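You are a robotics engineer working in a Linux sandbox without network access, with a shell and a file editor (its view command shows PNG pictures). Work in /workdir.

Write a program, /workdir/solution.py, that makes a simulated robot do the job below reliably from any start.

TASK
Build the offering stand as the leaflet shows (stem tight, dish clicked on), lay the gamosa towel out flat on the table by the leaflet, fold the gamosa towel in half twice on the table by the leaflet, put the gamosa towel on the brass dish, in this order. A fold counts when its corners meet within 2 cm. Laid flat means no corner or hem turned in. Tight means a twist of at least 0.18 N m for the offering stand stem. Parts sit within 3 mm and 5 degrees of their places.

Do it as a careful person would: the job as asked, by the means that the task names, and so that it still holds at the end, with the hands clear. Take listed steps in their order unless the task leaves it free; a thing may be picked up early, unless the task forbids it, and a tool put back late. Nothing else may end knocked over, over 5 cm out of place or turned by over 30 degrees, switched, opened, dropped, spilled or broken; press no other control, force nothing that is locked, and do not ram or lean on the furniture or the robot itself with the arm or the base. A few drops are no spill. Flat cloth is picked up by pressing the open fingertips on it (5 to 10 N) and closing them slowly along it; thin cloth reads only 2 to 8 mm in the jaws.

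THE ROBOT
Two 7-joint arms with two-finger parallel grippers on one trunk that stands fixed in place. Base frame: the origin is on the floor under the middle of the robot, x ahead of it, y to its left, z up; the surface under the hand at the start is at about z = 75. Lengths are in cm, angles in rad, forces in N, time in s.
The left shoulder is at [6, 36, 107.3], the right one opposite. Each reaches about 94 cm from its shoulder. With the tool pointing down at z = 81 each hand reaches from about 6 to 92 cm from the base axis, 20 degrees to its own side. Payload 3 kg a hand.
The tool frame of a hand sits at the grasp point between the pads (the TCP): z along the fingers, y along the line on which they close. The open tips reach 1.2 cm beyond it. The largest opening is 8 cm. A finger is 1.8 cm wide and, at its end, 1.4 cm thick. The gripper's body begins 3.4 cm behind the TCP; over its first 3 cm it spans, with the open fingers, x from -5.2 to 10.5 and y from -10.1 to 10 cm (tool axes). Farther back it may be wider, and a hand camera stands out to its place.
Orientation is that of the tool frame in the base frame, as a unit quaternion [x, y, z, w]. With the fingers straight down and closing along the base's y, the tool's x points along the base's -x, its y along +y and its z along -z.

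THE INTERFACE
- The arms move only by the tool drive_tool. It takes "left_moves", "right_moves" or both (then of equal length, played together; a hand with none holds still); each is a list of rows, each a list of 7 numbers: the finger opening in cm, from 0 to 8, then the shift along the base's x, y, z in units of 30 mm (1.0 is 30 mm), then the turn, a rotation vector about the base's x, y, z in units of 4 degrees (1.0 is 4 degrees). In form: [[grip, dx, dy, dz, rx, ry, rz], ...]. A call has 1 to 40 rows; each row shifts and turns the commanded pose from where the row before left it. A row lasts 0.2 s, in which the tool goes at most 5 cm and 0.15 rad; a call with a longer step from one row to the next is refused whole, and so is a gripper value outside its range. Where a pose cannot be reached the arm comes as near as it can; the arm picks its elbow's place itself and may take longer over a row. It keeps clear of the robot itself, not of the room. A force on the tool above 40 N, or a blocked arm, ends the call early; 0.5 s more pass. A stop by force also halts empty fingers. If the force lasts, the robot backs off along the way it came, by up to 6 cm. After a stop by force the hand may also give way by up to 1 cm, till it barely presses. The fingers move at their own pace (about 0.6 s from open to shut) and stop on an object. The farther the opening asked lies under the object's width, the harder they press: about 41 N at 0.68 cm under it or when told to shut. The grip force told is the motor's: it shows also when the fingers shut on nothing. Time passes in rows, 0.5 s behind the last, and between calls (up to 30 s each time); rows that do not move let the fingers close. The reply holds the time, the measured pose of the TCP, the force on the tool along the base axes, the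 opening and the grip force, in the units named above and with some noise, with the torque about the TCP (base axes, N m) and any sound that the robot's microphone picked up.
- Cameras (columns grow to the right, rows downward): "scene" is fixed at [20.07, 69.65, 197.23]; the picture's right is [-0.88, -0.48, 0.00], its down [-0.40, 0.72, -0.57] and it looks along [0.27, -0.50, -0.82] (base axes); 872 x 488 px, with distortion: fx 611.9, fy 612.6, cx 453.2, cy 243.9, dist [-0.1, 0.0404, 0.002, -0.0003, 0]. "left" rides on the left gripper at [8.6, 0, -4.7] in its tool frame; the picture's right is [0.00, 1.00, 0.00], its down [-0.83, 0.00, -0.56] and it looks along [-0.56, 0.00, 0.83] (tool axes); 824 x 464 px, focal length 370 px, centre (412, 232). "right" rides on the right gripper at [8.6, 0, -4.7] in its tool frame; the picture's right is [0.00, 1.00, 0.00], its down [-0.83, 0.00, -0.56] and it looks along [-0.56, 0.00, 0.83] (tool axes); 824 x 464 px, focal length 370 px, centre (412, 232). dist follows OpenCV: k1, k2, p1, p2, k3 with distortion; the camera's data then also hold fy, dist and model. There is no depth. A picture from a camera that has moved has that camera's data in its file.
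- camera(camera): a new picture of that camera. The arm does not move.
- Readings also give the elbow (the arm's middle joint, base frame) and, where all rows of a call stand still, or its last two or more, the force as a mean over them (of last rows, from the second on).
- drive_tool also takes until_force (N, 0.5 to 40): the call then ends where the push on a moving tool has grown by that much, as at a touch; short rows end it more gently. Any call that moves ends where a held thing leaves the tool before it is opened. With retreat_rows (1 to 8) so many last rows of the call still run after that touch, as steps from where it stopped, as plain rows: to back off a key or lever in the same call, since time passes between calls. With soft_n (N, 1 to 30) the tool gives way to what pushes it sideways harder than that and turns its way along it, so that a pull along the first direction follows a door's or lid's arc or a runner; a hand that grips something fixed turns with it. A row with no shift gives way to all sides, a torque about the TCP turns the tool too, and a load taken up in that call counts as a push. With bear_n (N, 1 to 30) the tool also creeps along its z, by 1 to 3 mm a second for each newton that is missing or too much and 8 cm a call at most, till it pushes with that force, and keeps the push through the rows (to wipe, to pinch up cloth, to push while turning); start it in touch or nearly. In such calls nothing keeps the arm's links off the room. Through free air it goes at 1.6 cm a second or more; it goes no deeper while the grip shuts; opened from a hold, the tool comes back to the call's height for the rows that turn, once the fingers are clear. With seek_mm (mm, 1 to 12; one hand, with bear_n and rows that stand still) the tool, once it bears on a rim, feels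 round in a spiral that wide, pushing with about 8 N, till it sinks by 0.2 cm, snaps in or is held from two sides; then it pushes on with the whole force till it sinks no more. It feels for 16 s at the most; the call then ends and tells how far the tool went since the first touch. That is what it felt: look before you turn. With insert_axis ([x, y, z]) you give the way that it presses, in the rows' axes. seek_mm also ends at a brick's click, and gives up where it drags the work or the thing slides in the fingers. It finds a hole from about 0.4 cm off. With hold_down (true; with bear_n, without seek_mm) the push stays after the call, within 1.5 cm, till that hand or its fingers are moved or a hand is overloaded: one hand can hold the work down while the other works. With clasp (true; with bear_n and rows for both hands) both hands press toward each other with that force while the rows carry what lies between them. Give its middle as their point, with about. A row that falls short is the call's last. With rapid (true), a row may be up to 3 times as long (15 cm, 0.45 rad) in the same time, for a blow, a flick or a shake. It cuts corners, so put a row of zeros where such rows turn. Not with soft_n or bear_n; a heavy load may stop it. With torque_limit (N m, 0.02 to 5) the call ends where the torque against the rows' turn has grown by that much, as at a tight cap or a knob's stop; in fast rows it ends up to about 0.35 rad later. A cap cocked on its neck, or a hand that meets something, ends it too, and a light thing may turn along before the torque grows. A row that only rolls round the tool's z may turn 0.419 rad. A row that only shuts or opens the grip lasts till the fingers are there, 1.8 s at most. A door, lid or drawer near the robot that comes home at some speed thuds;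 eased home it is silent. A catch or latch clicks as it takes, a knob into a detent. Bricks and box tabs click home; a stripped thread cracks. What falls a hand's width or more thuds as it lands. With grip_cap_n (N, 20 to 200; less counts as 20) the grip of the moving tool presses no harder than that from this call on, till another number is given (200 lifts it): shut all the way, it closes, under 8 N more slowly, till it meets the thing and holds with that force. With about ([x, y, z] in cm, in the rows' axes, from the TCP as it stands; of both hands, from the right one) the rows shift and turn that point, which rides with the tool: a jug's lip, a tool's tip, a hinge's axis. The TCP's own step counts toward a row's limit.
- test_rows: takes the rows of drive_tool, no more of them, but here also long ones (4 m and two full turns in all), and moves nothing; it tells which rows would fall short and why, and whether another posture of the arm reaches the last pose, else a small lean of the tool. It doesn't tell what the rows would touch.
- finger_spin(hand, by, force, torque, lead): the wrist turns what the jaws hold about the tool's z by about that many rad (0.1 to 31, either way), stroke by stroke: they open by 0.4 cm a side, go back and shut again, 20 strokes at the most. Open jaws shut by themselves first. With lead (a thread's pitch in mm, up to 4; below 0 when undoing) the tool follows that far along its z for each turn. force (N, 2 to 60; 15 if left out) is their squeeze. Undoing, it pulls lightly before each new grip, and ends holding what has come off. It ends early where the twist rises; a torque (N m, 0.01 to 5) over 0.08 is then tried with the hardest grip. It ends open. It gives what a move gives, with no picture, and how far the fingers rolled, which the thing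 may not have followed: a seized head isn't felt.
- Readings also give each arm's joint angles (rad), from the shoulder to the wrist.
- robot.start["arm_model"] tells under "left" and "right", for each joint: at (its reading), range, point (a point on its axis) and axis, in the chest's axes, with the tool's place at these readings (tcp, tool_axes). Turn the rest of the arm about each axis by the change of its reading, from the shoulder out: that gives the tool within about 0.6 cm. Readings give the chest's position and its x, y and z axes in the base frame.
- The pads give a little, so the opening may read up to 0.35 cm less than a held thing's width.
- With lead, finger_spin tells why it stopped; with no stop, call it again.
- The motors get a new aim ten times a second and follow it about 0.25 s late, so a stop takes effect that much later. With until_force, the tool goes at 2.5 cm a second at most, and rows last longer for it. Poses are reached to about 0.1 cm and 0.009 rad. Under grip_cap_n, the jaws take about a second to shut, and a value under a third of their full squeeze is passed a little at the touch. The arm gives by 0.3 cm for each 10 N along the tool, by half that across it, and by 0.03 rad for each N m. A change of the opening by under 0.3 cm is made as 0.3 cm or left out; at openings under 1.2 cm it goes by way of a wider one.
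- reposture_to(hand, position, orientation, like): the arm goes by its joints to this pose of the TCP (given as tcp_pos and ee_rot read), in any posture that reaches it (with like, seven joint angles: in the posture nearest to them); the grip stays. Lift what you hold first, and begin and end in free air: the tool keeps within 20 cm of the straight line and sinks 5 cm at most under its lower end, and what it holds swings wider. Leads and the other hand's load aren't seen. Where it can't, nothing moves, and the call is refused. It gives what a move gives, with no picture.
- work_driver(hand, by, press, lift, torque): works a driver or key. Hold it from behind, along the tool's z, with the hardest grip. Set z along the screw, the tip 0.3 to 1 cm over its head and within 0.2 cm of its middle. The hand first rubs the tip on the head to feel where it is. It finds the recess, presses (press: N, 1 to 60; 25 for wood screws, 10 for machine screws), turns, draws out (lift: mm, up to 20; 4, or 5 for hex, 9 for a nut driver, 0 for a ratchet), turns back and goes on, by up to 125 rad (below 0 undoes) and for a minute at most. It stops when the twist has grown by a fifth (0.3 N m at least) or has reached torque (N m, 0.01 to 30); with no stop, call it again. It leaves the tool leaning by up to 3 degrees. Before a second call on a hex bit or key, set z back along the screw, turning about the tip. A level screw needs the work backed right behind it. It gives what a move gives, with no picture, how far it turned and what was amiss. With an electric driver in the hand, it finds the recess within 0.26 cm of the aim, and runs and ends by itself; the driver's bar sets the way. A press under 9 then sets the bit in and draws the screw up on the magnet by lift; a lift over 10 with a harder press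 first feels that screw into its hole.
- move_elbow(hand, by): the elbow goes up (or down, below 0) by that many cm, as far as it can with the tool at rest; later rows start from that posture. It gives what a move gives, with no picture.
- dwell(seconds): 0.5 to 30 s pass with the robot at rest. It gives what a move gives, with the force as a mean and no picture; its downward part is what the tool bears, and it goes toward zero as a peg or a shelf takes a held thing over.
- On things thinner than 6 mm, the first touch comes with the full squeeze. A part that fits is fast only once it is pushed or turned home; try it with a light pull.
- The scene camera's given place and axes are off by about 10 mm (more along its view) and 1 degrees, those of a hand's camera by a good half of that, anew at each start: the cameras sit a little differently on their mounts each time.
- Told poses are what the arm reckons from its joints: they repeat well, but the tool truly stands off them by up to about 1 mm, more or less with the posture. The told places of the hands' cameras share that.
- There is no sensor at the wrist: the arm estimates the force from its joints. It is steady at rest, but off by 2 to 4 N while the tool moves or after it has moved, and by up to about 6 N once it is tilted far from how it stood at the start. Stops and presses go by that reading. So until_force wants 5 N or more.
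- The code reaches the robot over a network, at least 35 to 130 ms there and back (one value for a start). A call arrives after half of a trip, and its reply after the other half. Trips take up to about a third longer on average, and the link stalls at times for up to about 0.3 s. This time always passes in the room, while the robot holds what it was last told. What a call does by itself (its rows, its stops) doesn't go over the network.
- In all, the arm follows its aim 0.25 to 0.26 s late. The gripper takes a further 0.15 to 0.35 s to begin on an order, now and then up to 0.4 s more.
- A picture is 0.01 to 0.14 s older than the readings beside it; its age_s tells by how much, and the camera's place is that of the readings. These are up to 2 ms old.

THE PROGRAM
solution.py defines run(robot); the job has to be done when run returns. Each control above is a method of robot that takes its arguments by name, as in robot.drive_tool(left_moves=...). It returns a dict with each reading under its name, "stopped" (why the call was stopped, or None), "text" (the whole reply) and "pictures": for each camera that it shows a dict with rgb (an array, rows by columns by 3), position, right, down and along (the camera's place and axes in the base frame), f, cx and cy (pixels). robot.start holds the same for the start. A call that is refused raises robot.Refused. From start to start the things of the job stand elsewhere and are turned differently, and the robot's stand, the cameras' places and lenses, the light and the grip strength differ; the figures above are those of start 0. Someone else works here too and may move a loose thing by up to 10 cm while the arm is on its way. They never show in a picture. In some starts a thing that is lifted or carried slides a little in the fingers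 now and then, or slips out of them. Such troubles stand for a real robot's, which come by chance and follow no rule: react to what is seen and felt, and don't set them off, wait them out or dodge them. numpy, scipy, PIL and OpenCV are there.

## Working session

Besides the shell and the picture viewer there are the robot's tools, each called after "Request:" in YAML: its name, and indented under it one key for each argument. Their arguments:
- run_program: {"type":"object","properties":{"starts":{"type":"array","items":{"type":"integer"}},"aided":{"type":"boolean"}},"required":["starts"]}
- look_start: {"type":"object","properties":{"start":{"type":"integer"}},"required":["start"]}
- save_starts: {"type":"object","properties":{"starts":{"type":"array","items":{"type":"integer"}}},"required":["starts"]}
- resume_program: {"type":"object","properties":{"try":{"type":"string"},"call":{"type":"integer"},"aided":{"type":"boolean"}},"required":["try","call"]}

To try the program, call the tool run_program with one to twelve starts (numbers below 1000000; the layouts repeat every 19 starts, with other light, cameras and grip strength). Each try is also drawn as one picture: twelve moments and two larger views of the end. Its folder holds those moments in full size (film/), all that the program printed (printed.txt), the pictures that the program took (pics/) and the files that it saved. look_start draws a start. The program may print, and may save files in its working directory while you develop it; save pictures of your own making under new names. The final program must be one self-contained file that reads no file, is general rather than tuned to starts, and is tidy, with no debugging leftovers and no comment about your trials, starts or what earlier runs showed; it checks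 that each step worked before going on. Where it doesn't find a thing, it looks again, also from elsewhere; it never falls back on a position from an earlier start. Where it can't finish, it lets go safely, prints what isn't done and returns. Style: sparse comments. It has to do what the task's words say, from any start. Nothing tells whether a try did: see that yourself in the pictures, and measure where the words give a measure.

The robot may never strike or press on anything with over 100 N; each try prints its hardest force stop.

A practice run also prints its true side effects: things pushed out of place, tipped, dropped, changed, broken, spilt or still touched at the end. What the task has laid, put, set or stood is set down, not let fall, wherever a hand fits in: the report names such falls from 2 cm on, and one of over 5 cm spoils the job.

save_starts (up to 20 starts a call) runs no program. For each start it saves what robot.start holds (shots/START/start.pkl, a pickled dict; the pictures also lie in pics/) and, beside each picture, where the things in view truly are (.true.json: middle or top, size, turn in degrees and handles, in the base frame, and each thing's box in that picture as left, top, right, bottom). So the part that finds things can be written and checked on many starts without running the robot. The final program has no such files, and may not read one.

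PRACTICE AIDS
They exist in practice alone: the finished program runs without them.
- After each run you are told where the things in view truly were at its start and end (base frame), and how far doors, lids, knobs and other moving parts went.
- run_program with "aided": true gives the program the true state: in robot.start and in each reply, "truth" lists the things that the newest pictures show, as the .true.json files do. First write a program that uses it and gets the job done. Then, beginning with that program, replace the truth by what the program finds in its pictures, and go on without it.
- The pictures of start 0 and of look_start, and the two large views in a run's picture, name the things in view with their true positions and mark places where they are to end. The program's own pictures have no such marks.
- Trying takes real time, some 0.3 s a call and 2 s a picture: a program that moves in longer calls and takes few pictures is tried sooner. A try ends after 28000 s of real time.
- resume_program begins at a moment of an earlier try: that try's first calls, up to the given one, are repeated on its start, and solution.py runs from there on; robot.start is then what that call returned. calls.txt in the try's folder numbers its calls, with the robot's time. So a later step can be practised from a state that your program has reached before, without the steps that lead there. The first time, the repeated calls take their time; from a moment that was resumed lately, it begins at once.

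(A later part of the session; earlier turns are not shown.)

Request:
run_program:
  starts: [228,229,231,232,233,234,237,238,239,240,244,246]
  aided: true

```text
start 228: the program ran to its end; ended at 672 s after 376 calls; force stops 0; side effects: none; picture: runs/136_start228/film.png
truly, at the start (base frame, cm): offering stand foot middle [77.1, -29.2, 80.3], turned -91.0 degrees; petal ring middle [59.9, -17.0, 75.6], turned -21.0 degrees; silver collar middle [61.4, -27.8, 76.0], turned -9.0 degrees; offering stand stem middle [60.2, -37.5, 77.4], turned -160.0 degrees; brass dish middle [74.0, -4.0, 76.7], turned -90.0 degrees; gamosa towel middle [67.5, 26.8, 76.9], its own corners [[61.2, 30.7, 76.1], [61.1, 17.8, 78.3], [70.0, 12.1, 76.1], [73.4, 31.9, 75.1]], 28% lying open; table by the leaflet top [74.5, 0.0, 75.0], turned -90.0 degrees; brass dish top [74.0, -4.0, 76.5], turned -90.0 degrees
truly, at the end (base frame, cm): offering stand foot middle [78.9, -28.6, 80.3], turned -107.0 degrees; brass dish middle [78.9, -28.6, 91.8], turned -85.0 degrees; gamosa towel middle [77.8, -28.0, 92.0], its own corners [[77.8, -39.9, 91.9], [77.3, -39.5, 92.0], [76.7, -39.4, 92.1], [77.8, -39.4, 92.1]], 27% lying open; table by the leaflet top [74.5, 0.0, 75.0], turned -90.0 degrees; brass dish top [78.9, -28.6, 91.5], turned -85.0 degrees
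~l ~r STATE 193 {'dish': [26.93, -28.48]} real 343 cpu 10 drive_ 139/286s camera 36/33s repost 2/6s test_r 16/4s robot 293 ~r <18.2,12.0R0.7> ot18,12R <17.8,12.8R0.4 9.2,17.5L0.4> p0.29 <13.8,4.4R0.9> p0.00 TO <16.2,4.8R0.9> p0.21 TO <27.7,7.1R0.9 9.5,15.6L0.8> curl9.6,15.8:1.0 <9.7,15.9L0.8 10.8,24.0R0.3> curl9.5,15.8:1.0 p0.21 span34.7/0.32/0.21 ~r 
 W271 45 lay 29.3,-4.2,75.1 29.9,37.1,75.2 3.3,37.6,75.3 2.8,-3.1,75.2 1.0 75.6  <29.3,-4.6R0.9 3.0,-3.2L0.9 3.5,37.8R0.9 29.9,37.4L0.7> b-0.15 b-0.08 b0.35 b0.27 ~l p0.25/0.27 ~r 
 W300 47 fold_across 29.8,4.9,75.1 28.8,5.1,75.1 2.2,6.0,75.1 3.3,5.1,75.1 0.52 76.8  PAIRS 1.0 1.4 tc3.4,5.1@89:1.0 out29.8,4.7 top29.7,4.7 chk0.7 out2.4,5.2 top3.5,5.2 chk1.1 tc-2.5,5.1@61:1.0 
 W311 48 draw_out 20.5,-7.6,75.1 19.7,-7.0,75.1 -3.1,6.5,73.9 -2.6,5.2,74.4 0.51 76.8  PAIRS 1.0 1.5 c0.27 
  !call 325 it slipped out of the fingers [('l', [8.8, 19.2, 76.6], 1.18)] []
l0.42 A[ 0.9 -2.8] D[ 1.8 -2.5] out4.6,1.5 top5.0,1.8 ~r ~l tc5.5,1.6@88:1.0 chk0.9 
 W349 50 packet 5.0,1.6,75.3 5.1,1.9,75.4 4.4,2.3,75.5 5.2,1.6,75.5 0.26 77.1  SPREAD 1.1/1.1 tc-3.5,5.8@29:1.0 
 W358 50 draw_out -3.3,6.3,73.1 -3.3,6.4,74.0 -3.4,7.2,74.4 -3.5,6.1,74.4 0.27 77.1  SPREAD 1.1/1.6 ~l c0.42 tc26.0,-39.3@120:1.0 out25.5,-39.8 top26.0,-39.2 chk0.9 
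 W372 51 offer 25.8,-39.9,91.9 25.3,-39.5,92.0 24.7,-39.4,92.1 25.8,-39.4,92.1 0.27 93.2  SPREAD 1.2/1.2 ~l ~r 
END real 1037 cpu 15 drive_ 272/918s camera 57/53s repost 11/26s test_r 28/7s dwell 4/9s move_e 4/4s robot 671

start 229: the program ran to its end; ended at 659 s after 380 calls; force stops 0; side effects: none; picture: runs/136_start229/film.png
truly, at the start (base frame, cm): offering stand foot middle [70.2, -34.2, 80.3], turned -90.0 degrees; petal ring middle [55.2, -24.2, 75.6], turned 9.0 degrees; silver collar middle [54.6, -32.8, 76.0], turned -16.0 degrees; offering stand stem middle [54.6, -42.1, 77.4], turned -167.0 degrees; brass dish middle [69.0, -9.0, 76.7], turned -90.0 degrees; gamosa towel middle [62.5, 21.8, 76.9], its own corners [[56.2, 25.7, 76.1], [56.1, 12.8, 78.3], [65.0, 7.1, 76.1], [68.4, 26.9, 75.1]], 28% lying open; table by the leaflet top [69.5, -5.0, 75.0], turned -90.0 degrees; brass dish top [69.0, -9.0, 76.5], turned -90.0 degrees
truly, at the end (base frame, cm): offering stand foot middle [70.4, -34.0, 80.3], turned -94.0 degrees; brass dish middle [70.4, -34.0, 91.7], turned -119.0 degrees; gamosa towel middle [69.4, -33.2, 92.0], its own corners [[68.9, -45.1, 91.7], [68.6, -44.5, 91.9], [68.5, -44.8, 92.3], [69.4, -44.7, 92.4]], 27% lying open; table by the leaflet top [69.5, -5.0, 75.0], turned -90.0 degrees; brass dish top [70.4, -34.0, 91.5], turned -119.0 degrees
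~l ~r STATE 189 {'dish': [22.87, -29.41]} real 327 cpu 10 drive_ 135/270s camera 36/32s repost 2/6s test_r 16/4s robot 285 ~r <17.5,11.6R0.7> ot18,12R <17.4,12.1R0.5 8.8,16.8L0.4> p0.31 <11.4,4.1R0.9> p0.30 TO <29.3,5.4R0.9 10.3,16.0L0.9> curl10.4,15.6:1.0 <10.4,16.0L0.9 14.2,24.4R0.3> curl10.4,15.8:1.0 p0.21 span35.6/0.35/0.21 ~r 
 W261 44 lay 29.6,-4.6,75.6 30.0,36.9,75.4 3.7,37.2,75.5 3.0,-3.1,75.5 0.98 75.7  <3.6,37.4R0.9 29.4,-4.7R0.9 3.0,-3.1L0.9 29.8,37.2L0.8> b-0.01 b-0.14 b-0.22 b0.12 ~r 
 W273 44 smooth 29.7,-4.5,75.6 30.0,36.8,75.4 3.8,37.8,75.4 3.1,-3.5,75.3 0.98 75.7  <29.5,-4.5R0.9 3.1,-3.6L0.9 3.8,38.2R0.9 30.0,37.2L0.9> b-0.04 b-0.06 b-0.39 b0.09 ~l p0.22/0.29 ~r 
 W300 46 fold_across 30.1,4.4,75.6 28.9,4.8,75.1 2.5,5.6,75.4 3.4,4.8,75.3 0.51 76.6  PAIRS 1.2 1.4 tc3.4,5.1@89:1.0 out29.9,4.5 top29.7,4.5 chk0.5 out2.4,5.1 top3.4,5.1 chk1.1 tc-2.8,5.0@60:1.0 
 W311 46 draw_out 20.3,-8.3,75.6 19.5,-7.4,75.1 -3.2,5.8,74.3 -3.0,4.8,75.1 0.52 76.6  PAIRS 1.3 1.3 c0.27 l0.49 A[ 1.5 -2.4] D[ 2.1 -2.2] out4.1,1.2 top4.6,1.8 ~r ~l tc5.0,1.4@88:1.0 chk0.9 
 W351 48 packet 4.5,1.1,75.1 4.7,1.7,75.3 4.4,1.7,75.9 5.1,1.1,75.9 0.25 77.3  SPREAD 0.9/1.0 tc-3.5,5.8@29:1.0 
 W360 49 draw_out -3.5,6.2,73.6 -3.1,6.4,74.5 -3.4,6.6,74.8 -3.6,5.7,75.1 0.27 77.3  SPREAD 0.9/1.6 ~l c0.44 tc21.7,-40.1@120:1.0 out21.1,-40.5 top21.8,-40.0 chk0.9 
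 W374 50 offer 21.4,-40.6,91.7 21.1,-40.0,91.9 21.0,-40.3,92.3 21.9,-40.2,92.4 0.27 94.1  SPREAD 0.9/1.0 ~l ~r 
END real 964 cpu 16 drive_ 270/843s camera 58/53s repost 12/26s test_r 32/8s dwell 4/10s move_e 4/4s robot 659

start 231: the program ran to its end; ended at 720 s after 410 calls; force stops 0; side effects: none; picture: runs/136_start231/film.png
truly, at the start (base frame, cm): offering stand foot middle [73.2, -29.9, 80.3], turned -87.0 degrees; petal ring middle [57.4, -17.4, 75.6], turned -4.0 degrees; silver collar middle [59.5, -28.3, 76.0], turned 0.0 degrees; offering stand stem middle [56.9, -36.8, 77.4], turned -170.0 degrees; brass dish middle [74.0, -4.0, 76.7], turned -90.0 degrees; gamosa towel middle [67.5, 26.8, 76.9], its own corners [[61.3, 30.7, 76.1], [61.1, 17.8, 78.3], [70.0, 12.0, 76.1], [73.4, 31.8, 75.1]], 28% lying open; table by the leaflet top [74.5, 0.0, 75.0], turned -90.0 degrees; brass dish top [74.0, -4.0, 76.5], turned -90.0 degrees
truly, at the end (base frame, cm): offering stand foot middle [73.6, -30.1, 80.3], turned -95.0 degrees; brass dish middle [73.6, -30.1, 91.7], turned -105.0 degrees; gamosa towel middle [72.6, -29.9, 92.0], its own corners [[70.5, -42.1, 91.7], [70.6, -41.6, 91.9], [69.8, -40.8, 92.0], [71.5, -40.7, 92.5]], 27% lying open; table by the leaflet top [74.5, 0.0, 75.0], turned -90.0 degrees; brass dish top [73.6, -30.1, 91.5], turned -105.0 degrees
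~l ~r STATE 191 {'dish': [21.57, -29.95]} real 317 cpu 10 drive_ 136/257s camera 37/34s repost 2/6s test_r 16/4s robot 292 ~r <18.2,11.9R0.7> ot18,12L <18.2,12.5R0.5 9.5,17.4L0.4> p0.24 <14.3,3.4R0.9> p0.00 TO <16.9,3.6R0.9> p0.08 TO <19.2,4.2R0.9> Could not take a second corner: no second corner showed.
~r <20.3,5.1R0.9> p0.24 TO <11.5,17.1L0.8 25.8,5.9R0.8> curl11.4,17.0:1.0 <14.1,26.0R0.3> curl11.6,16.8:1.0 p0.28 span34.9/0.24/0.37 ~r 
 W292 47 lay 29.0,-4.8,75.1 30.4,36.7,75.1 4.0,37.6,75.3 2.6,-2.8,75.6 0.99 75.9  <30.7,36.8L1.0 2.7,-3.0L0.9 4.2,37.6R0.9 28.8,-5.1R0.9> b0.13 b0.12 b0.24 b0.40 ~r 
 W304 47 smooth 29.0,-4.7,75.1 30.4,36.6,75.1 4.0,38.0,75.3 2.5,-3.4,75.1 1.0 75.5  <30.7,36.8L1.0 29.2,-4.8R1.0 2.7,-3.5L1.0 4.2,38.1R0.9> b0.04 b0.07 b0.32 b0.31 ~l p0.22/0.24 ~r 
 W333 49 fold_across 29.8,4.6,75.3 28.9,5.2,75.1 2.3,5.6,75.6 3.5,4.7,76.0 0.51 76.8  PAIRS 1.1 1.6 tc3.5,4.8@89:1.0 out29.9,4.5 top29.7,4.5 chk0.9 out2.5,4.8 top3.5,4.8 chk1.1 tc-2.7,5.3@60:1.0 
 W344 49 draw_out 20.1,-7.8,75.3 19.6,-6.9,75.1 -3.3,6.4,73.9 -2.8,5.0,74.8 0.52 76.8  PAIRS 1.0 1.7 c0.28 l0.42 A[ 1.8 -2.4] D[ 1.  -2.8] out4.9,2.0 top5.3,2.1 ~r ~l tc6.1,2.0@88:1.0 chk1.3 
 W381 51 packet 4.8,1.8,75.2 5.4,2.0,75.3 4.5,2.7,75.7 6.0,1.8,76.2 0.26 77.3  SPREAD 1.7/1.8 tc-3.7,6.1@29:1.0 
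 W390 52 draw_out -3.7,7.1,72.5 -3.5,6.7,73.4 -3.6,7.8,74.1 -3.7,6.1,74.6 0.27 77.2  SPREAD 1.7/2.3 ~l c0.44 tc19.7,-40.5@110:1.0 out18.5,-41.8 top19.7,-40.5 chk1.7 
 W404 53 offer 18.5,-42.1,91.7 18.6,-41.6,91.9 17.8,-40.8,92.0 19.5,-40.7,92.5 0.27 93.5  SPREAD 1.7/1.9 ~l ~r 
END real 1104 cpu 18 drive_ 294/965s camera 62/57s repost 13/34s test_r 32/8s dwell 5/13s move_e 4/3s robot 720

start 232: the program ran to its end; ended at 670 s after 382 calls; force stops 1, the hardest at 40 N; side effects: none; picture: runs/136_start232/film.png
truly, at the start (base frame, cm): offering stand foot middle [60.0, -35.5, 80.3], turned -90.0 degrees; petal ring middle [46.0, -24.7, 75.6], turned 20.0 degrees; silver collar middle [44.3, -33.3, 76.0], turned 2.0 degrees; offering stand stem middle [42.0, -42.8, 77.4], turned -153.0 degrees; brass dish middle [59.0, -9.0, 76.7], turned -90.0 degrees; gamosa towel middle [52.5, 21.8, 76.9], its own corners [[46.2, 25.7, 76.1], [46.1, 12.8, 78.3], [55.0, 7.1, 76.1], [58.4, 26.9, 75.1]], 28% lying open; table by the leaflet top [59.5, -5.0, 75.0], turned -90.0 degrees; brass dish top [59.0, -9.0, 76.5], turned -90.0 degrees; offering stand leaflet middle [85.0, -5.0, 88.3], turned -90.0 degrees
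truly, at the end (base frame, cm): offering stand foot middle [59.4, -35.0, 80.3], turned -102.0 degrees; petal ring middle [59.5, -35.1, 82.0], turned 13.0 degrees; silver collar middle [59.4, -35.0, 83.6], turned -10.0 degrees; offering stand stem middle [59.4, -35.0, 87.9], turned -140.0 degrees; brass dish middle [59.4, -35.0, 91.7], turned -141.0 degrees; gamosa towel middle [58.1, -34.8, 92.3], its own corners [[57.2, -46.9, 91.7], [57.7, -45.8, 92.0], [54.8, -44.8, 92.7], [58.0, -45.9, 92.5]], 26% lying open; table by the leaflet top [59.5, -5.0, 75.0], turned -90.0 degrees; brass dish top [59.4, -35.0, 91.5], turned -141.0 degrees
~l ~r STATE 196 {'dish': [21.82, -29.99]} real 367 cpu 10 drive_ 142/311s camera 36/31s repost 2/6s test_r 16/5s robot 301 ~r <17.4,12.0R0.8> ot18,12R <17.6,12.3R0.5 8.9,17.3L0.4> p0.27 <19.0,3.9R1.0> p0.23 TO <25.9,4.0R1.0 29.1,12.3L0.9 14.0,14.2L0.8> curl13.8,14.1:1.0 <14.1,14.2L0.8 15.1,22.5R0.3> curl13.7,14.2:1.0 p0.00 <13.9,14.2L0.9 15.2,22.2R0.3> curl13.9,14.2:1.0 p0.27 span34.4/0.27/0.30 ~r 
 W275 45 lay 29.2,-3.9,75.1 31.0,37.6,75.1 4.8,38.6,76.0 3.0,-2.1,75.1 0.99 76.0  <4.3,38.9R1.0 29.1,-4.3R1.0 3.0,-2.5L0.9 31.0,37.6L0.9> b0.11 b-0.01 b0.35 b0.35 ~l p0.27/0.27 ~r 
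 W303 47 fold_across 28.8,4.8,75.1 27.3,5.2,75.3 1.1,8.7,75.1 2.5,6.2,75.1 0.52 77.2  PAIRS 1.6 2.9 tc2.7,6.1@87:1.0 out28.8,4.6 top28.8,4.6 chk0.9 out1.4,6.3 top2.7,6.2 chk1.3 tc-2.5,6.3@60:1.0 
 W314 47 draw_out 20.2,-6.6,75.1 19.1,-5.5,75.3 -2.7,9.2,74.5 -2.6,6.4,74.8 0.53 77.2  PAIRS 1.6 2.8 c0.27 
  !call 329 the arm met something [('l', [8.7, 20.6, 76.5], 1.18)] []
l0.49 A[ 1.2 -2.6] D[-1.  -3.2] out4.9,1.2 top5.9,2.0 ~r ~l tc5.8,1.9@85:1.0 chk1.2 
 W353 49 packet 5.2,1.2,75.1 6.3,1.8,75.3 3.9,4.3,75.3 5.8,1.7,75.4 0.27 77.2  SPREAD 3.5/3.5 tc-3.7,5.8@30:1.0 
 W362 50 draw_out -4.0,6.1,73.4 -3.0,5.5,74.2 -2.5,8.9,75.0 -3.6,5.9,74.7 0.28 77.2  SPREAD 3.4/3.6 ~l c0.42 tc20.4,-40.8@116:1.0 out19.3,-41.9 top20.4,-40.7 chk1.6 
 W376 51 offer 19.7,-41.9,91.7 20.2,-40.8,92.0 17.3,-39.8,92.7 20.5,-40.9,92.5 0.26 94.5  SPREAD 3.4/3.4 ~l ~r 
END real 1038 cpu 15 drive_ 277/921s camera 57/51s repost 11/26s test_r 29/7s dwell 4/10s move_e 4/4s robot 669

start 233: the program ran to its end; ended at 748 s after 435 calls; force stops 0; side effects: none; picture: runs/136_start233/film.png
truly, at the start (base frame, cm): offering stand foot middle [61.0, -39.9, 80.3], turned -91.0 degrees; petal ring middle [43.5, -27.0, 75.6], turned 20.0 degrees; silver collar middle [43.2, -37.3, 76.0], turned -3.0 degrees; offering stand stem middle [45.6, -47.0, 77.5], turned -105.0 degrees; brass dish middle [59.0, -14.0, 76.7], turned -90.0 degrees; gamosa towel middle [52.5, 16.8, 76.9], its own corners [[46.2, 20.7, 76.1], [46.1, 7.8, 78.3], [55.0, 2.1, 76.1], [58.4, 21.9, 75.1]], 28% lying open; table by the leaflet top [59.5, -10.0, 75.0], turned -90.0 degrees; brass dish top [59.0, -14.0, 76.5], turned -90.0 degrees
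truly, at the end (base frame, cm): offering stand foot middle [61.1, -39.5, 80.3], turned -120.0 degrees; petal ring middle [61.2, -39.6, 82.0], turned -7.0 degrees; silver collar middle [61.2, -39.5, 83.6], turned -39.0 degrees; brass dish middle [61.1, -39.5, 91.8], turned -123.0 degrees; gamosa towel middle [60.1, -39.3, 91.9], its own corners [[59.9, -51.0, 91.7], [59.2, -50.7, 91.8], [59.0, -51.0, 92.0], [60.1, -50.8, 92.4]], 27% lying open; table by the leaflet top [59.5, -10.0, 75.0], turned -90.0 degrees; brass dish top [61.1, -39.5, 91.5], turned -123.0 degrees
~l ~r 
  !call 93 it slipped out of the fingers [('r', [8.9, -35.8, 92.5], 0.0)] []
Could not put the stem on the rod: it slipped out of the fingers.
~r ~r STATE 238 {'dish': [23.7, -29.61]} real 419 cpu 13 drive_ 165/347s camera 43/37s repost 4/9s test_r 26/7s robot 366 ~r <17.2,11.9R0.8> ot18,12R <17.6,12.5R0.5 9.0,17.2L0.4> p0.29 <17.0,3.1R0.9> p0.29 TO <27.9,4.0R0.9 11.1,15.0L0.9> curl10.9,15.0:1.0 <11.1,14.8L0.8 12.9,23.1R0.3> curl11.1,14.8:1.0 p0.00 <10.3,15.5L0.9 12.8,23.4R0.3> curl10.6,15.4:1.0 p0.21 span35.1/0.29/0.21 ~r 
 W313 47 lay 29.7,-4.7,75.1 30.0,37.0,75.2 3.4,37.1,75.1 3.0,-3.2,75.1 1.0 75.6  <3.4,37.1R0.9 3.0,-3.4L0.9 29.4,-4.9R0.9 30.1,37.0L0.8> b0.05 b0.03 b-0.02 b0.22 ~r 
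 W325 47 smooth 29.7,-4.6,75.1 30.0,36.8,75.2 3.5,37.7,75.4 3.1,-3.8,75.1 0.99 75.5  <3.1,-4.2L0.9 3.5,37.6R0.9 29.9,36.8L0.9 29.4,-4.9R0.8> b-0.15 b0.11 b0.19 b0.15 ~l p0.25/0.27 ~r 
 W356 49 fold_across 29.8,4.6,75.3 29.0,5.0,75.1 2.4,5.3,75.1 3.3,4.9,75.2 0.52 76.4  PAIRS 0.9 1.0 tc3.3,4.9@89:1.0 out29.6,4.5 top29.5,4.5 chk0.7 out2.6,4.9 top3.3,4.9 chk0.9 tc-3.1,5.1@60:1.0 
 W367 49 draw_out 20.0,-8.1,75.3 19.5,-7.4,75.1 -3.6,5.9,74.5 -3.1,5.1,75.1 0.52 76.5  PAIRS 0.9 1.1 c0.27 l0.48 A[ 1.7 -2.6] D[ 2.  -2.5] out4.1,0.5 top4.5,1.1 ~r ~l tc5.2,0.1@92:1.0 chk1.2 
 W406 51 packet 4.7,0.5,75.1 4.7,1.2,75.3 4.2,0.7,75.4 5.1,0.2,75.6 0.26 76.8  SPREAD 1.1/1.1 tc-3.6,5.9@29:1.0 
 W415 51 draw_out -3.5,6.6,74.3 -3.0,6.9,74.7 -3.7,7.0,75.0 -3.7,6.1,75.2 0.27 76.8  SPREAD 1.1/1.2 ~l c0.42 tc22.6,-40.9@121:1.0 out21.7,-41.4 top22.6,-40.9 chk1.0 
 W429 53 offer 22.4,-41.0,91.7 21.7,-40.7,91.8 21.5,-41.0,92.0 22.6,-40.8,92.4 0.27 93.1  SPREAD 1.1/1.2 ~l ~r 
END real 1091 cpu 19 drive_ 306/957s camera 66/58s repost 14/29s test_r 41/10s dwell 4/10s move_e 4/3s robot 748

start 234: the program ran to its end; ended at 735 s after 420 calls; force stops 0; side effects: none; picture: runs/136_start234/film.png
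truly, at the start (base frame, cm): offering stand foot middle [72.9, -34.6, 80.3], turned -85.0 degrees; petal ring middle [57.3, -24.8, 75.6], turned -6.0 degrees; silver collar middle [53.4, -32.9, 76.0], turned 0.0 degrees; offering stand stem middle [55.9, -42.3, 77.4], turned -160.0 degrees; brass dish middle [69.0, -9.0, 76.7], turned -90.0 degrees; gamosa towel middle [62.5, 21.8, 76.9], its own corners [[56.2, 25.7, 76.1], [56.1, 12.8, 78.3], [65.0, 7.1, 76.1], [68.4, 26.9, 75.1]], 28% lying open; table by the leaflet top [69.5, -5.0, 75.0], turned -90.0 degrees; brass dish top [69.0, -9.0, 76.5], turned -90.0 degrees; offering stand leaflet middle [95.0, -5.0, 88.3], turned -90.0 degrees
truly, at the end (base frame, cm): offering stand foot middle [73.6, -34.1, 80.3], turned -122.0 degrees; brass dish middle [73.6, -34.1, 91.7], turned -118.0 degrees; gamosa towel middle [71.9, -33.3, 92.0], its own corners [[72.0, -45.2, 91.9], [71.6, -44.9, 91.9], [70.9, -44.6, 92.1], [72.0, -44.7, 92.4]], 27% lying open; table by the leaflet top [69.5, -5.0, 75.0], turned -90.0 degrees; brass dish top [73.6, -34.1, 91.5], turned -118.0 degrees
~l 
  !call 31 it slipped out of the fingers [('r', [8.7, -21.5, 77.8], 0.92)] []
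Could not put the petal ring on the rod: it slipped out of the fingers.
~r ~r STATE 229 {'dish': [26.1, -29.4]} real 361 cpu 12 drive_ 159/289s camera 43/39s repost 3/6s test_r 24/7s robot 346 ~r <17.6,11.6R0.7> ot18,12R <17.5,12.1R0.5 8.7,16.9L0.3> p0.30 <12.1,16.6L0.7> p0.36 TO <13.2,14.9L0.9> curl13.5,14.8:1.0 <13.2,14.9L0.9 17.1,23.5R0.3> curl13.3,15.0:1.0 p0.00 <13.0,14.3L0.9> curl13.3,14.3:1.0 p0.27 span34.7/0.30/0.30 ~r 
 W311 46 lay 28.9,-4.0,75.1 29.9,37.1,75.1 3.4,37.7,75.3 2.5,-2.7,75.1 0.99 75.9  <2.6,-2.9L0.9 3.5,37.9R0.9 30.3,37.3L0.9 29.2,-4.2R0.8> b-0.10 b0.06 b0.35 b0.27 ~l p0.26/0.26 ~r 
 W342 48 fold_across 29.7,4.7,75.3 28.9,4.9,75.1 2.3,6.0,75.1 3.2,5.0,75.1 0.51 76.8  PAIRS 0.8 1.3 tc3.3,5.2@89:1.0 out29.8,4.8 top29.6,4.8 chk0.5 out2.4,5.2 top3.3,5.2 chk1.1 tc-2.8,5.0@61:1.0 
 W353 48 draw_out 20.3,-7.8,75.3 19.7,-7.3,75.1 -3.1,6.4,74.2 -2.8,5.0,74.5 0.52 76.8  PAIRS 0.8 1.5 c0.27 l0.45 A[ 1.1 -2.5] D[ 2.  -2.3] out4.2,2.0 top4.7,2.2 ~r ~l tc5.1,2.0@88:1.0 chk0.9 
 W391 50 packet 4.5,1.8,75.2 4.6,2.2,75.4 4.0,2.7,75.5 4.9,1.9,75.6 0.26 77.1  SPREAD 1.2/1.2 tc-3.8,6.0@29:1.0 
 W400 51 draw_out -3.9,6.4,74.1 -3.6,6.5,74.3 -3.5,7.3,74.7 -3.7,6.1,74.7 0.27 77.1  SPREAD 1.2/1.2 ~l c0.43 tc24.7,-40.0@120:1.0 out24.3,-40.7 top24.7,-39.9 chk0.9 
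 W414 52 offer 24.5,-40.7,91.9 24.1,-40.4,91.9 23.4,-40.1,92.1 24.5,-40.2,92.4 0.27 93.3  SPREAD 1.3/1.3 ~l ~r 
END real 1049 cpu 18 drive_ 299/910s camera 64/61s repost 12/27s test_r 37/11s dwell 4/10s move_e 4/4s robot 735

start 237: the program ran to its end; ended at 952 s after 531 calls; force stops 0; side effects: xo towel is still touched; picture: runs/136_start237/film.png
truly, at the start (base frame, cm): offering stand foot middle [50.0, -35.5, 80.3], turned -90.0 degrees; petal ring middle [35.0, -22.3, 75.6], turned 8.0 degrees; silver collar middle [35.6, -31.8, 76.0], turned -3.0 degrees; offering stand stem middle [31.3, -43.0, 77.4], turned -171.0 degrees; brass dish middle [49.0, -9.0, 76.7], turned -90.0 degrees; gamosa towel middle [42.5, 21.8, 76.9], its own corners [[36.2, 25.7, 76.1], [36.1, 12.8, 78.3], [45.0, 7.1, 76.1], [48.4, 26.8, 75.1]], 28% lying open; table by the leaflet top [49.5, -5.0, 75.0], turned -90.0 degrees; brass dish top [49.0, -9.0, 76.5], turned -90.0 degrees; offering stand leaflet middle [75.0, -5.0, 88.3], turned -90.0 degrees
truly, at the end (base frame, cm): offering stand foot middle [51.6, -34.7, 80.3], turned -108.0 degrees; gamosa towel middle [50.2, 15.2, 94.9], its own corners [[45.3, -2.8, 85.1], [45.9, 31.1, 85.0], [45.4, 32.2, 107.1], [46.1, -0.1, 106.9]], 26% lying open; table by the leaflet top [49.5, -5.0, 75.0], turned -90.0 degrees; offering stand leaflet middle [75.0, -5.0, 88.3], turned -90.0 degrees
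chk0.6 out6.5,5.2 top7.6,5.2 chk1.2 tc-3.2,5.2@32:1.0 
 W397 50 draw_out 10.8,-17.4,75.2 10.6,-16.3,75.1 -3.3,6.6,74.6 -3.4,5.1,74.7 0.52 76.8  PAIRS 1.1 1.5 c0.27 l0.51 A[ 0.9 -2.6] D[ 1.8 -2.1] out4.5,1.6 top4.8,1.6 
  !call 428 a pose was out of reach [('l', [8.4, 21.8, 86.8], 7.06), ('r', [3.0, 3.5, 89.6], 1.99)] ["left hand out of reach, approached as far as the arm can: row 3 (row 3: the arm would meet the robot's body; short by 2.9 cm and 0.0 rad)"]

  !call 433 a pose was out of reach [('l', [8.3, 21.8, 86.8], 7.06), ('r', [3.0, 3.4, 91.4], 1.99)] ["left hand out of reach, approached as far as the arm can: row 1 (row 1: the arm would meet the robot's body; short by 3.3 cm and 0.0 rad)"]

  !call 438 a pose was out of reach [('l', [8.3, 21.8, 87.1], 7.06), ('r', [3.0, 3.3, 91.5], 1.99)] ["left hand out of reach, approached as far as the arm can: row 1 (row 1: the arm would meet the robot's body; short by 3.0 cm and 0.0 rad)"]

  !call 443 a pose was out of reach [('l', [8.3, 21.8, 87.3], 7.06), ('r', [2.9, 3.4, 91.5], 1.99)] ["left hand out of reach, approached as far as the arm can: row 1 (row 1: the arm would meet the robot's body; short by 2.8 cm and 0.0 rad)"]
Starting over with the towel: a pose was out of reach.

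  !call 444 a pose was out of reach [('l', [8.3, 21.8, 87.3], 6.04)] ["left hand out of reach, approached as far as the arm can: row 1 (row 1: the arm would meet the robot's body; short by 1.4 cm and 0.0 rad)"]

  !call 449 a pose was out of reach [('l', [8.3, 21.9, 87.3], 6.04)] ["left hand out of reach, approached as far as the arm can: row 1 (row 1: the arm would meet the robot's body; short by 1.4 cm and 0.0 rad)"]

  !call 454 a pose was out of reach [('l', [8.3, 21.8, 87.3], 6.04)] ["left hand out of reach, approached as far as the arm can: row 1 (row 1: the arm would meet the robot's body; short by 1.4 cm and 0.0 rad)"]

  !call 459 a pose was out of reach [('l', [8.3, 21.8, 87.3], 6.04)] ["left hand out of reach, approached as far as the arm can: row 1 (row 1: the arm would meet the robot's body; short by 1.4 cm and 0.0 rad)"]
~l ~r <> <4.7,1.3L0.6> ot5,1L p0.20 SCAT SHUF <19.1,19.2L1.0> ot19,20L <19.2,19.3L0.9> p0.47 SCAT SHUF <> <> ot12,15L p0.27 SCAT SHUF <> <16.8,17.1R0.5> ot17,18R <17.0,17.9R0.6 21.9,24.4L0.3> p0.31 <10.5,13.7L0.9> curl10.5,14.0:1.0 <10.8,13.6L0.8 13.5,22.7R0.3> curl10.5,14.0:1.0 p0.23 CAP

END real 1384 cpu 25 drive_ 351/1181s camera 76/68s repost 11/29s test_r 57/21s dwell 8/21s move_e 28/34s robot 951

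start 238: the program ran to its end; ended at 744 s after 415 calls; force stops 1, the hardest at 40 N; side effects: none; picture: runs/136_start238/film.png
truly, at the start (base frame, cm): offering stand foot middle [55.0, -30.5, 80.3], turned -90.0 degrees; petal ring middle [38.2, -19.7, 75.6], turned -3.0 degrees; silver collar middle [41.6, -27.2, 76.0], turned 8.0 degrees; offering stand stem middle [36.5, -37.0, 77.4], turned -166.0 degrees; brass dish middle [54.0, -4.0, 76.7], turned -90.0 degrees; gamosa towel middle [47.5, 26.8, 76.9], its own corners [[41.2, 30.7, 76.1], [41.1, 17.8, 78.3], [50.0, 12.1, 76.1], [53.4, 31.9, 75.1]], 28% lying open; table by the leaflet top [54.5, 0.0, 75.0], turned -90.0 degrees; brass dish top [54.0, -4.0, 76.5], turned -90.0 degrees; offering stand leaflet middle [80.0, 0.0, 88.3], turned -90.0 degrees
truly, at the end (base frame, cm): offering stand foot middle [56.2, -30.8, 80.3], turned -90.0 degrees; petal ring middle [56.2, -30.8, 82.0], turned -6.0 degrees; silver collar middle [56.1, -30.8, 83.6], turned 16.0 degrees; offering stand stem middle [56.2, -30.8, 87.9], turned -138.0 degrees; brass dish middle [56.2, -30.8, 91.8], turned -140.0 degrees; gamosa towel middle [55.5, -30.0, 92.0], its own corners [[54.5, -42.1, 91.7], [53.9, -41.4, 92.0], [54.0, -41.3, 92.2], [54.9, -41.0, 93.0]], 27% lying open; table by the leaflet top [54.5, 0.0, 75.0], turned -90.0 degrees; brass dish top [56.2, -30.8, 91.5], turned -140.0 degrees
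~l Could not put the silver collar on the rod: a finger came down on something at the silver collar.
~r ~r STATE 210 {'dish': [23.23, -30.8]} real 347 cpu 12 drive_ 140/272s camera 43/41s repost 3/8s test_r 24/9s robot 320 ~r <17.0,12.1R0.8> ot17,12R <17.2,12.6R0.4 8.6,17.5L0.4> p0.29 <12.5,3.1R0.9> p0.29 TO <27.8,3.9R1.0 10.9,16.2L0.8> curl10.7,15.4:1.0 <11.3,16.0L0.9 12.9,23.8R0.3> curl10.6,15.6:1.0 p0.09 <10.4,16.4L0.8 13.6,23.9R0.3> curl10.1,16.4:1.0 p0.00 <9.7,16.1L0.9 13.1,23.9R0.3> curl9.6,16.0:1.0 p0.09 <9.4,16.2L0.9 12.5,23.8R0.3> curl8.9,16.6:1.0 p0.17 span34.4/0.26/0.17 ~r 
 W308 47 lay 25.8,-4.9,75.6 29.8,36.3,75.4 4.1,39.0,75.7 -0.4,-0.9,76.0 0.99 76.1  <4.0,39.2R1.0 26.0,-4.9R0.9 29.9,36.6L0.9 -0.2,-1.3L0.9> b0.06 b-0.05 b0.01 b0.13 ~l p0.26/0.26 ~r 
 W336 48 fold_across 29.7,4.6,75.7 28.7,5.2,75.1 2.5,5.7,75.1 3.2,5.4,76.2 0.54 76.6  PAIRS 1.3 1.3 tc3.5,5.2@89:1.0 out29.9,4.7 top29.8,4.8 chk0.6 out2.6,5.2 top3.4,5.2 chk1.0 tc-2.7,5.3@60:1.0 
 W347 49 draw_out 20.1,-8.0,75.7 19.5,-7.0,75.1 -3.2,6.1,74.7 -2.9,5.6,76.0 0.52 76.6  PAIRS 1.3 1.4 c0.26 
  !call 362 the arm met something [('l', [8.8, 19.3, 76.5], 1.13)] []
l0.43 A[ 1.4 -2.1] D[ 1.7 -2. ] out4.2,1.0 top4.6,1.5 ~r ~l tc5.5,0.8@90:1.0 chk1.4 
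 W386 51 packet 4.5,0.8,75.1 4.6,1.6,75.3 4.6,1.5,75.5 5.2,1.2,76.2 0.26 76.9  SPREAD 0.8/1.4 tc-3.4,6.0@28:1.0 
 W395 52 draw_out -3.8,6.7,74.2 -3.2,7.1,74.9 -3.4,7.0,75.2 -3.4,6.3,76.1 0.27 76.8  SPREAD 0.8/2.0 ~l c0.43 tc22.0,-41.1@116:1.0 out21.3,-41.8 top22.0,-41.2 chk0.9 
 W409 54 offer 21.5,-42.1,91.7 20.9,-41.4,92.0 21.0,-41.3,92.2 21.9,-41.0,93.0 0.27 93.2  SPREAD 1.2/1.7 ~l ~r 
END real 1170 cpu 18 drive_ 292/1023s camera 66/66s repost 12/31s test_r 37/12s dwell 4/11s move_e 4/5s robot 744

start 239: the program ran to its end; ended at 848 s after 463 calls; force stops 0; side effects: xo towel on the floor; picture: runs/136_start239/film.png
truly, at the start (base frame, cm): offering stand foot middle [48.1, -34.0, 80.3], turned -132.0 degrees; petal ring middle [44.9, -13.0, 75.6], turned -67.0 degrees; silver collar middle [35.5, -19.0, 76.0], turned -58.0 degrees; offering stand stem middle [29.0, -25.5, 77.4], turned 154.0 degrees; brass dish middle [63.6, -12.7, 76.7], turned -135.0 degrees; gamosa towel middle [80.8, 13.6, 76.9], its own corners [[79.2, 20.8, 76.1], [70.0, 11.8, 78.3], [72.1, 1.5, 76.1], [88.5, 13.0, 75.1]], 28% lying open; table by the leaflet top [66.8, -10.3, 75.0], turned -135.0 degrees; brass dish top [63.6, -12.7, 76.5], turned -135.0 degrees; offering stand leaflet middle [84.8, -28.3, 88.3], turned -135.0 degrees
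truly, at the end (base frame, cm): offering stand foot middle [48.4, -33.3, 80.3], turned -139.0 degrees; brass dish middle [48.4, -33.3, 91.8], turned 179.0 degrees; gamosa towel middle [69.4, 32.0, 1.2], its own corners [[56.3, 29.4, 0.5], [84.2, 29.6, 0.2], [69.3, 15.8, 0.1], [57.5, 44.7, 0.1]], 39% lying open; table by the leaflet top [66.8, -10.3, 75.0], turned -135.0 degrees; brass dish top [48.4, -33.3, 91.5], turned 179.0 degrees
far as the arm can: row 1 (row 1: joint 5 at its end (1 is at the shoulder); short by 2.7 cm and 0.0 rad)']

  !call 271 a pose was out of reach [('l', [15.5, 30.5, 84.0], 4.38), ('r', [12.5, 0.4, 80.3], 4.41)] ['left hand out of reach, approached as far as the arm can: row 1 (row 1: joint 5 at its end (1 is at the shoulder); short by 2.4 cm and 0.017 rad)']

  !call 276 a pose was out of reach [('l', [15.5, 30.6, 83.8], 4.38), ('r', [12.5, 0.4, 80.3], 4.41)] ['left hand out of reach, approached as far as the arm can: row 1 (row 1: joint 5 at its end (1 is at the shoulder); short by 2.2 cm and 0.017 rad)']
Could not lay the towel flat: a pose was out of reach.
~l ~r <16.7,-8.0R0.9 16.9,33.3L0.8> ot16,-8R <16.7,33.2L0.9 17.9,24.7R0.3> curl16.8,33.1:1.0 p0.00 <17.0,33.2L1.0 17.5,25.2R0.3> curl16.9,33.3:1.0 p0.20 SCAT SHUF <5.8,-3.9L0.9> ot6,-4L <5.7,-3.7L0.9 -0.5,4.2R0.4> curl5.4,-3.6:1.0 p0.26 SCAT SHUF <> <> ~l Could not lay the towel flat: the towel was not found within reach.
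~l ~r <> <> ~l Could not lay the towel flat: the towel was not found within reach.
~l ~r <> <> ~l Could not lay the towel flat: the towel was not found within reach.
~l ~r <> <> ~l Could not lay the towel flat: the towel was not found within reach.
~l ~r <> <> ~l Could not lay the towel flat: the towel was not found within reach.
~l ~r <> <> ~l Could not lay the towel flat: the towel was not found within reach.
~l ~r <> <> ~l Could not lay the towel flat: the towel was not found within reach.
~l ~r <> <> ~l Could not lay the towel flat: the towel was not found within reach.
~l ~r <> <> ~l Could not lay the towel flat: the towel was not found within reach.
~l ~r <> <> ~l Could not lay the towel flat: the towel was not found within reach.
~l ~r <> <> ~l Could not lay the towel flat: the towel was not found within reach.
~l ~r <> <> ~l Could not lay the towel flat: the towel was not found within reach.
~l ~r <> <> ~l Could not lay the towel flat: the towel was not found within reach.
~l ~r <> <> ~l Could not lay the towel flat: the towel was not found within reach.
~l ~r <> <> ~l Could not lay the towel flat: the towel was not found within reach.
~l ~r <> <> ~l Could not lay the towel flat: the towel was not found within reach.
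~l ~r <> <> ~l Could not lay the towel flat: the towel was not found within reach.
~l ~r Not done: lay the towel flat, and what follows it.
~l ~r 
END real 1054 cpu 39 drive_ 285/784s camera 81/67s repost 60/134s test_r 21/6s dwell 4/10s move_e 12/10s robot 848

start 240: the program ran to its end; ended at 744 s after 451 calls; force stops 0; side effects: none; picture: runs/136_start240/film.png
truly, at the start (base frame, cm): offering stand foot middle [77.9, -30.0, 80.3], turned -90.0 degrees; petal ring middle [61.0, -18.8, 75.6], turned 11.0 degrees; silver collar middle [61.1, -27.1, 76.0], turned 7.0 degrees; offering stand stem middle [59.1, -37.1, 77.4], turned -169.0 degrees; brass dish middle [74.0, -4.0, 76.7], turned -90.0 degrees; gamosa towel middle [67.5, 26.8, 76.9], its own corners [[61.2, 30.7, 76.1], [61.1, 17.8, 78.3], [70.0, 12.1, 76.1], [73.4, 31.9, 75.1]], 28% lying open; table by the leaflet top [74.5, 0.0, 75.0], turned -90.0 degrees; brass dish top [74.0, -4.0, 76.5], turned -90.0 degrees
truly, at the end (base frame, cm): offering stand foot middle [78.0, -30.4, 80.3], turned -92.0 degrees; petal ring middle [78.0, -30.5, 82.0], turned 9.0 degrees; silver collar middle [78.0, -30.5, 83.6], turned 5.0 degrees; offering stand stem middle [78.0, -30.4, 87.9], turned -148.0 degrees; brass dish middle [78.0, -30.4, 91.7], turned -90.0 degrees; gamosa towel middle [76.9, -30.1, 91.9], its own corners [[76.1, -41.8, 91.7], [75.9, -41.6, 91.8], [75.4, -41.8, 92.0], [76.3, -41.6, 92.4]], 27% lying open; table by the leaflet top [74.5, 0.0, 75.0], turned -90.0 degrees; brass dish top [78.0, -30.4, 91.5], turned -90.0 degrees
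~l ~r Could not put the stem on the rod: the stem has moved.
~r 
  !call 205 it slipped out of the fingers [('r', [6.4, -4.0, 87.3], 0.0)] []
Could not click the dish on: it slipped out of the fingers.
~r STATE 254 {'dish': [25.95, -30.4]} real 402 cpu 16 drive_ 160/316s camera 54/48s repost 4/8s test_r 36/11s robot 364 ~r <18.2,11.9R0.7> ot18,12R <18.0,12.6R0.4 9.4,17.4L0.4> p0.23 <15.9,3.6R1.0> p0.00 TO <16.6,3.7R0.9> p0.23 TO <25.8,5.2R0.9 9.2,15.6L0.9> curl9.3,15.5:1.0 <9.4,15.6L0.9 12.7,23.6R0.3> curl9.4,15.5:1.0 p0.00 <8.8,15.9L0.9 10.7,23.7R0.3> curl8.9,16.0:1.0 p0.20 span34.8/0.23/0.23 ~r 
 W343 47 lay 29.4,-4.3,75.1 30.2,37.0,75.1 3.7,37.7,75.3 3.1,-2.9,75.1 1.0 75.6  <29.3,-4.8R0.9 3.9,37.8R0.9 3.2,-3.0L0.9 30.5,37.0L0.9> b-0.06 b-0.04 b0.38 b0.22 ~l p0.23/0.27 ~r 
 W374 49 fold_across 29.9,4.6,75.1 28.9,4.8,75.1 2.4,5.5,75.1 3.4,4.9,75.1 0.52 76.7  PAIRS 1.0 1.2 tc3.7,5.0@89:1.0 out30.0,4.5 top30.0,4.5 chk0.4 out2.6,5.1 top3.6,5.1 chk1.1 tc-3.0,5.3@60:1.0 
 W385 49 draw_out 19.9,-7.7,75.1 19.2,-7.1,75.1 -3.2,6.3,73.0 -3.0,5.3,74.2 0.52 76.8  PAIRS 0.9 1.6 c0.27 l0.39 A[ 2.  -2.5] D[ 1.7 -3. ] out4.5,1.2 top4.9,1.6 ~r ~l tc5.4,1.0@90:1.0 chk0.9 
 W424 51 packet 4.9,1.2,75.1 5.0,1.5,75.3 4.2,1.4,75.4 5.1,0.9,75.8 0.26 77.6  SPREAD 1.0/1.1 tc-3.7,5.8@29:1.0 
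 W433 51 draw_out -3.1,6.4,73.2 -3.0,6.4,73.8 -3.6,7.1,74.3 -3.6,6.0,74.6 0.27 77.5  SPREAD 1.1/1.5 ~l c0.43 tc24.5,-41.5@119:1.0 out23.8,-41.9 top24.5,-41.5 chk0.8 
 W447 53 offer 24.1,-41.8,91.7 23.9,-41.6,91.8 23.4,-41.8,92.0 24.3,-41.6,92.4 0.27 93.2  SPREAD 0.9/1.0 ~l ~r 
END real 1105 cpu 21 drive_ 306/958s camera 76/69s repost 13/27s test_r 48/13s dwell 4/10s move_e 4/3s robot 744

start 244: the program ran to its end; ended at 643 s after 357 calls; force stops 0; side effects: none; picture: runs/136_start244/film.png
truly, at the start (base frame, cm): offering stand foot middle [60.3, -29.3, 80.3], turned -91.0 degrees; petal ring middle [44.4, -16.3, 75.6], turned 20.0 degrees; silver collar middle [46.2, -27.7, 76.0], turned 2.0 degrees; offering stand stem middle [45.3, -37.3, 77.4], turned -168.0 degrees; brass dish middle [59.0, -4.0, 76.7], turned -90.0 degrees; gamosa towel middle [52.5, 26.8, 76.9], its own corners [[46.3, 30.7, 76.1], [46.1, 17.8, 78.3], [55.0, 12.0, 76.1], [58.4, 31.8, 75.1]], 28% lying open; table by the leaflet top [59.5, 0.0, 75.0], turned -90.0 degrees; brass dish top [59.0, -4.0, 76.5], turned -90.0 degrees; offering stand leaflet middle [85.0, 0.0, 88.3], turned -90.0 degrees
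truly, at the end (base frame, cm): offering stand foot middle [60.7, -30.0, 80.3], turned -116.0 degrees; brass dish middle [60.7, -30.0, 91.7], turned -140.0 degrees; gamosa towel middle [59.9, -29.5, 92.0], its own corners [[59.2, -41.1, 91.7], [59.0, -41.0, 91.8], [58.6, -41.2, 92.0], [59.5, -40.8, 92.5]], 27% lying open; table by the leaflet top [59.5, 0.0, 75.0], turned -90.0 degrees; brass dish top [60.7, -30.0, 91.5], turned -140.0 degrees
~l ~r STATE 181 {'dish': [23.25, -29.97]} real 314 cpu 10 drive_ 127/258s camera 36/33s repost 2/5s test_r 16/4s robot 285 ~r <17.5,11.9R0.9> ot18,12R <17.6,12.4R0.5 8.9,17.4L0.4> p0.23 <> p0.23 TO <14.1,14.0L0.9> curl14.1,14.0:1.0 <14.2,14.1L0.9 23.1,5.0L0.3 17.2,22.4R0.3> curl14.1,13.9:1.0 p0.27 span34.2/0.23/0.33 ~r 
 W251 44 lay 29.8,-4.3,75.1 29.9,37.2,75.1 3.4,37.6,75.3 3.2,-3.3,75.1 0.97 75.6  <3.5,37.4R0.9 29.5,-4.5R0.9 3.4,-3.7L0.9 29.9,37.0L0.9> b-0.00 b0.09 b0.09 b0.31 ~l p0.21/0.21 ~r 
 W278 46 fold_across 30.7,5.8,75.1 29.4,5.9,75.1 3.0,5.7,75.1 4.1,5.1,75.6 0.51 77.4  PAIRS 1.3 1.3 tc4.2,5.2@91:1.0 out29.7,5.9 top29.7,5.9 chk0.0 out3.2,5.0 top4.3,5.1 chk1.2 tc-2.8,5.6@60:1.0 
 W289 47 draw_out 20.3,-7.4,75.1 19.2,-6.8,75.1 -3.5,6.5,74.3 -3.0,5.5,75.0 0.51 77.4  PAIRS 1.3 1.3 c0.27 l0.59 A[ 1.9 -2.5] D[ 1.3 -2.8] out4.2,0.9 top4.7,1.0 ~r ~l tc5.2,0.6@90:1.0 chk1.0 
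 W328 49 packet 4.5,0.9,75.1 4.7,1.1,75.3 4.0,1.1,75.3 4.9,0.7,75.9 0.26 76.8  SPREAD 1.0/1.2 tc-3.4,6.1@28:1.0 
 W337 49 draw_out -3.5,6.8,74.0 -3.3,6.8,74.3 -3.6,7.3,74.4 -3.6,6.3,75.0 0.27 76.7  SPREAD 1.0/1.2 ~l c0.43 tc22.1,-40.9@119:1.0 out21.4,-41.3 top22.1,-40.9 chk0.8 
 W351 51 offer 21.7,-41.1,91.7 21.5,-41.0,91.8 21.1,-41.2,92.0 22.0,-40.8,92.5 0.27 93.3  SPREAD 1.0/1.1 ~l ~r 
END real 949 cpu 14 drive_ 253/831s camera 56/52s repost 11/24s test_r 29/7s dwell 4/12s move_e 4/4s robot 642

start 246: the program ran to its end; ended at 789 s after 457 calls; force stops 0; side effects: none; picture: runs/136_start246/film.png
truly, at the start (base frame, cm): offering stand foot middle [70.0, -35.5, 80.3], turned -90.0 degrees; petal ring middle [54.6, -23.1, 75.6], turned 9.0 degrees; silver collar middle [54.3, -32.7, 76.0], turned -4.0 degrees; offering stand stem middle [54.6, -42.2, 77.4], turned -148.0 degrees; brass dish middle [69.0, -9.0, 76.7], turned -90.0 degrees; gamosa towel middle [62.5, 21.8, 76.9], its own corners [[56.2, 25.7, 76.1], [56.1, 12.8, 78.3], [65.0, 7.1, 76.1], [68.4, 26.9, 75.1]], 28% lying open; table by the leaflet top [69.5, -5.0, 75.0], turned -90.0 degrees; brass dish top [69.0, -9.0, 76.5], turned -90.0 degrees; offering stand leaflet middle [95.0, -5.0, 88.3], turned -90.0 degrees
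truly, at the end (base frame, cm): offering stand foot middle [71.7, -36.4, 80.3], turned -100.0 degrees; brass dish middle [71.7, -36.4, 91.7], turned -120.0 degrees; gamosa towel middle [70.8, -35.9, 92.0], its own corners [[69.6, -47.4, 91.9], [70.4, -47.3, 92.4], [70.3, -47.7, 91.7], [69.8, -47.6, 91.8]], 27% lying open; table by the leaflet top [69.5, -5.0, 75.0], turned -90.0 degrees; brass dish top [71.7, -36.4, 91.5], turned -120.0 degrees
~l ~r STATE 192 {'dish': [24.27, -31.78]} real 318 cpu 10 drive_ 138/260s camera 36/32s repost 2/5s test_r 16/4s robot 287 ~r <17.8,11.7R0.8> ot18,12R <17.5,12.5R0.4 9.1,16.9L0.4> p0.29 <10.5,12.6L0.9> curl10.3,12.8:1.0 <10.5,12.4L0.9 11.6,20.9R0.3> curl10.5,12.7:1.0 p0.00 <9.2,13.6L1.0 10.6,21.3R0.3> curl9.3,13.7:1.0 p0.22 span33.3/0.32/0.22 ~r 
 W246 43 lay 20.9,-3.5,75.2 24.2,31.5,78.6 4.1,38.5,77.1 1.2,-1.5,75.1 0.82 78.6  <1.6,-1.5L0.9> ot2,-2L <> p0.00 <> p0.00 <> p0.00 <> p0.18 <9.9,15.8L0.9> curl9.9,16.0:1.0 <10.0,15.9L1.0 11.1,24.2R0.3> curl10.0,15.8:1.0 p0.22 span35.4/0.18/0.22 ~r 
 W335 48 lay 3.5,38.5,75.1 2.9,-2.7,75.1 29.7,-3.4,75.3 26.7,34.9,75.1 1.0 75.7  <29.9,-3.4R0.9 3.3,-2.9L0.9 3.8,38.5R0.9> b0.13 b0.22 b0.16 b2.17 ~r 
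 W348 48 untuck 3.6,38.7,75.1 3.0,-2.7,75.1 29.8,-3.2,75.3 29.9,38.6,75.1 0.99 75.9  <30.0,-3.1R1.0 30.2,38.6L1.0 3.3,-2.8L0.9 3.7,38.6R0.9> b0.30 b0.19 b0.04 b0.51 ~l p0.22/0.29 ~r 
 W377 50 fold_across 2.1,5.8,75.1 2.7,5.2,75.1 29.4,4.5,76.1 28.8,4.6,75.8 0.52 76.6  PAIRS 0.7 0.8 tc3.0,5.2@88:1.0 out29.7,4.4 top29.4,4.5 chk0.7 out2.5,5.4 top3.1,5.4 chk0.8 tc-3.0,5.4@61:1.0 
 W388 50 draw_out -3.3,6.2,73.9 -3.2,5.5,74.6 19.9,-7.7,76.1 19.5,-7.4,75.8 0.52 76.6  PAIRS 0.6 1.0 c0.29 l0.47 A[ 1.7 -2.8] D[ 2.3 -2.5] out4.4,1.1 top4.6,1.3 ~r ~l tc5.2,0.9@90:1.0 chk0.9 
 W428 53 packet 4.3,1.4,75.4 4.9,0.9,75.7 4.4,1.1,75.1 4.4,1.3,75.2 0.26 77.1  SPREAD 0.8/0.8 tc-3.7,6.2@29:1.0 
 W437 53 draw_out -3.5,7.2,74.6 -3.6,6.4,74.8 -3.3,6.8,73.5 -3.3,7.0,73.9 0.27 77.0  SPREAD 0.8/1.4 ~l c0.43 tc23.2,-42.8@119:1.0 out22.6,-43.2 top23.2,-42.8 chk0.7 
 W451 54 offer 22.1,-42.9,91.9 22.9,-42.8,92.4 22.8,-43.2,91.7 22.3,-43.1,91.8 0.27 93.3  SPREAD 0.8/0.9 ~l ~r 
END real 1159 cpu 18 drive_ 335/1019s camera 66/61s repost 13/28s test_r 33/8s dwell 6/15s move_e 4/3s robot 788
```

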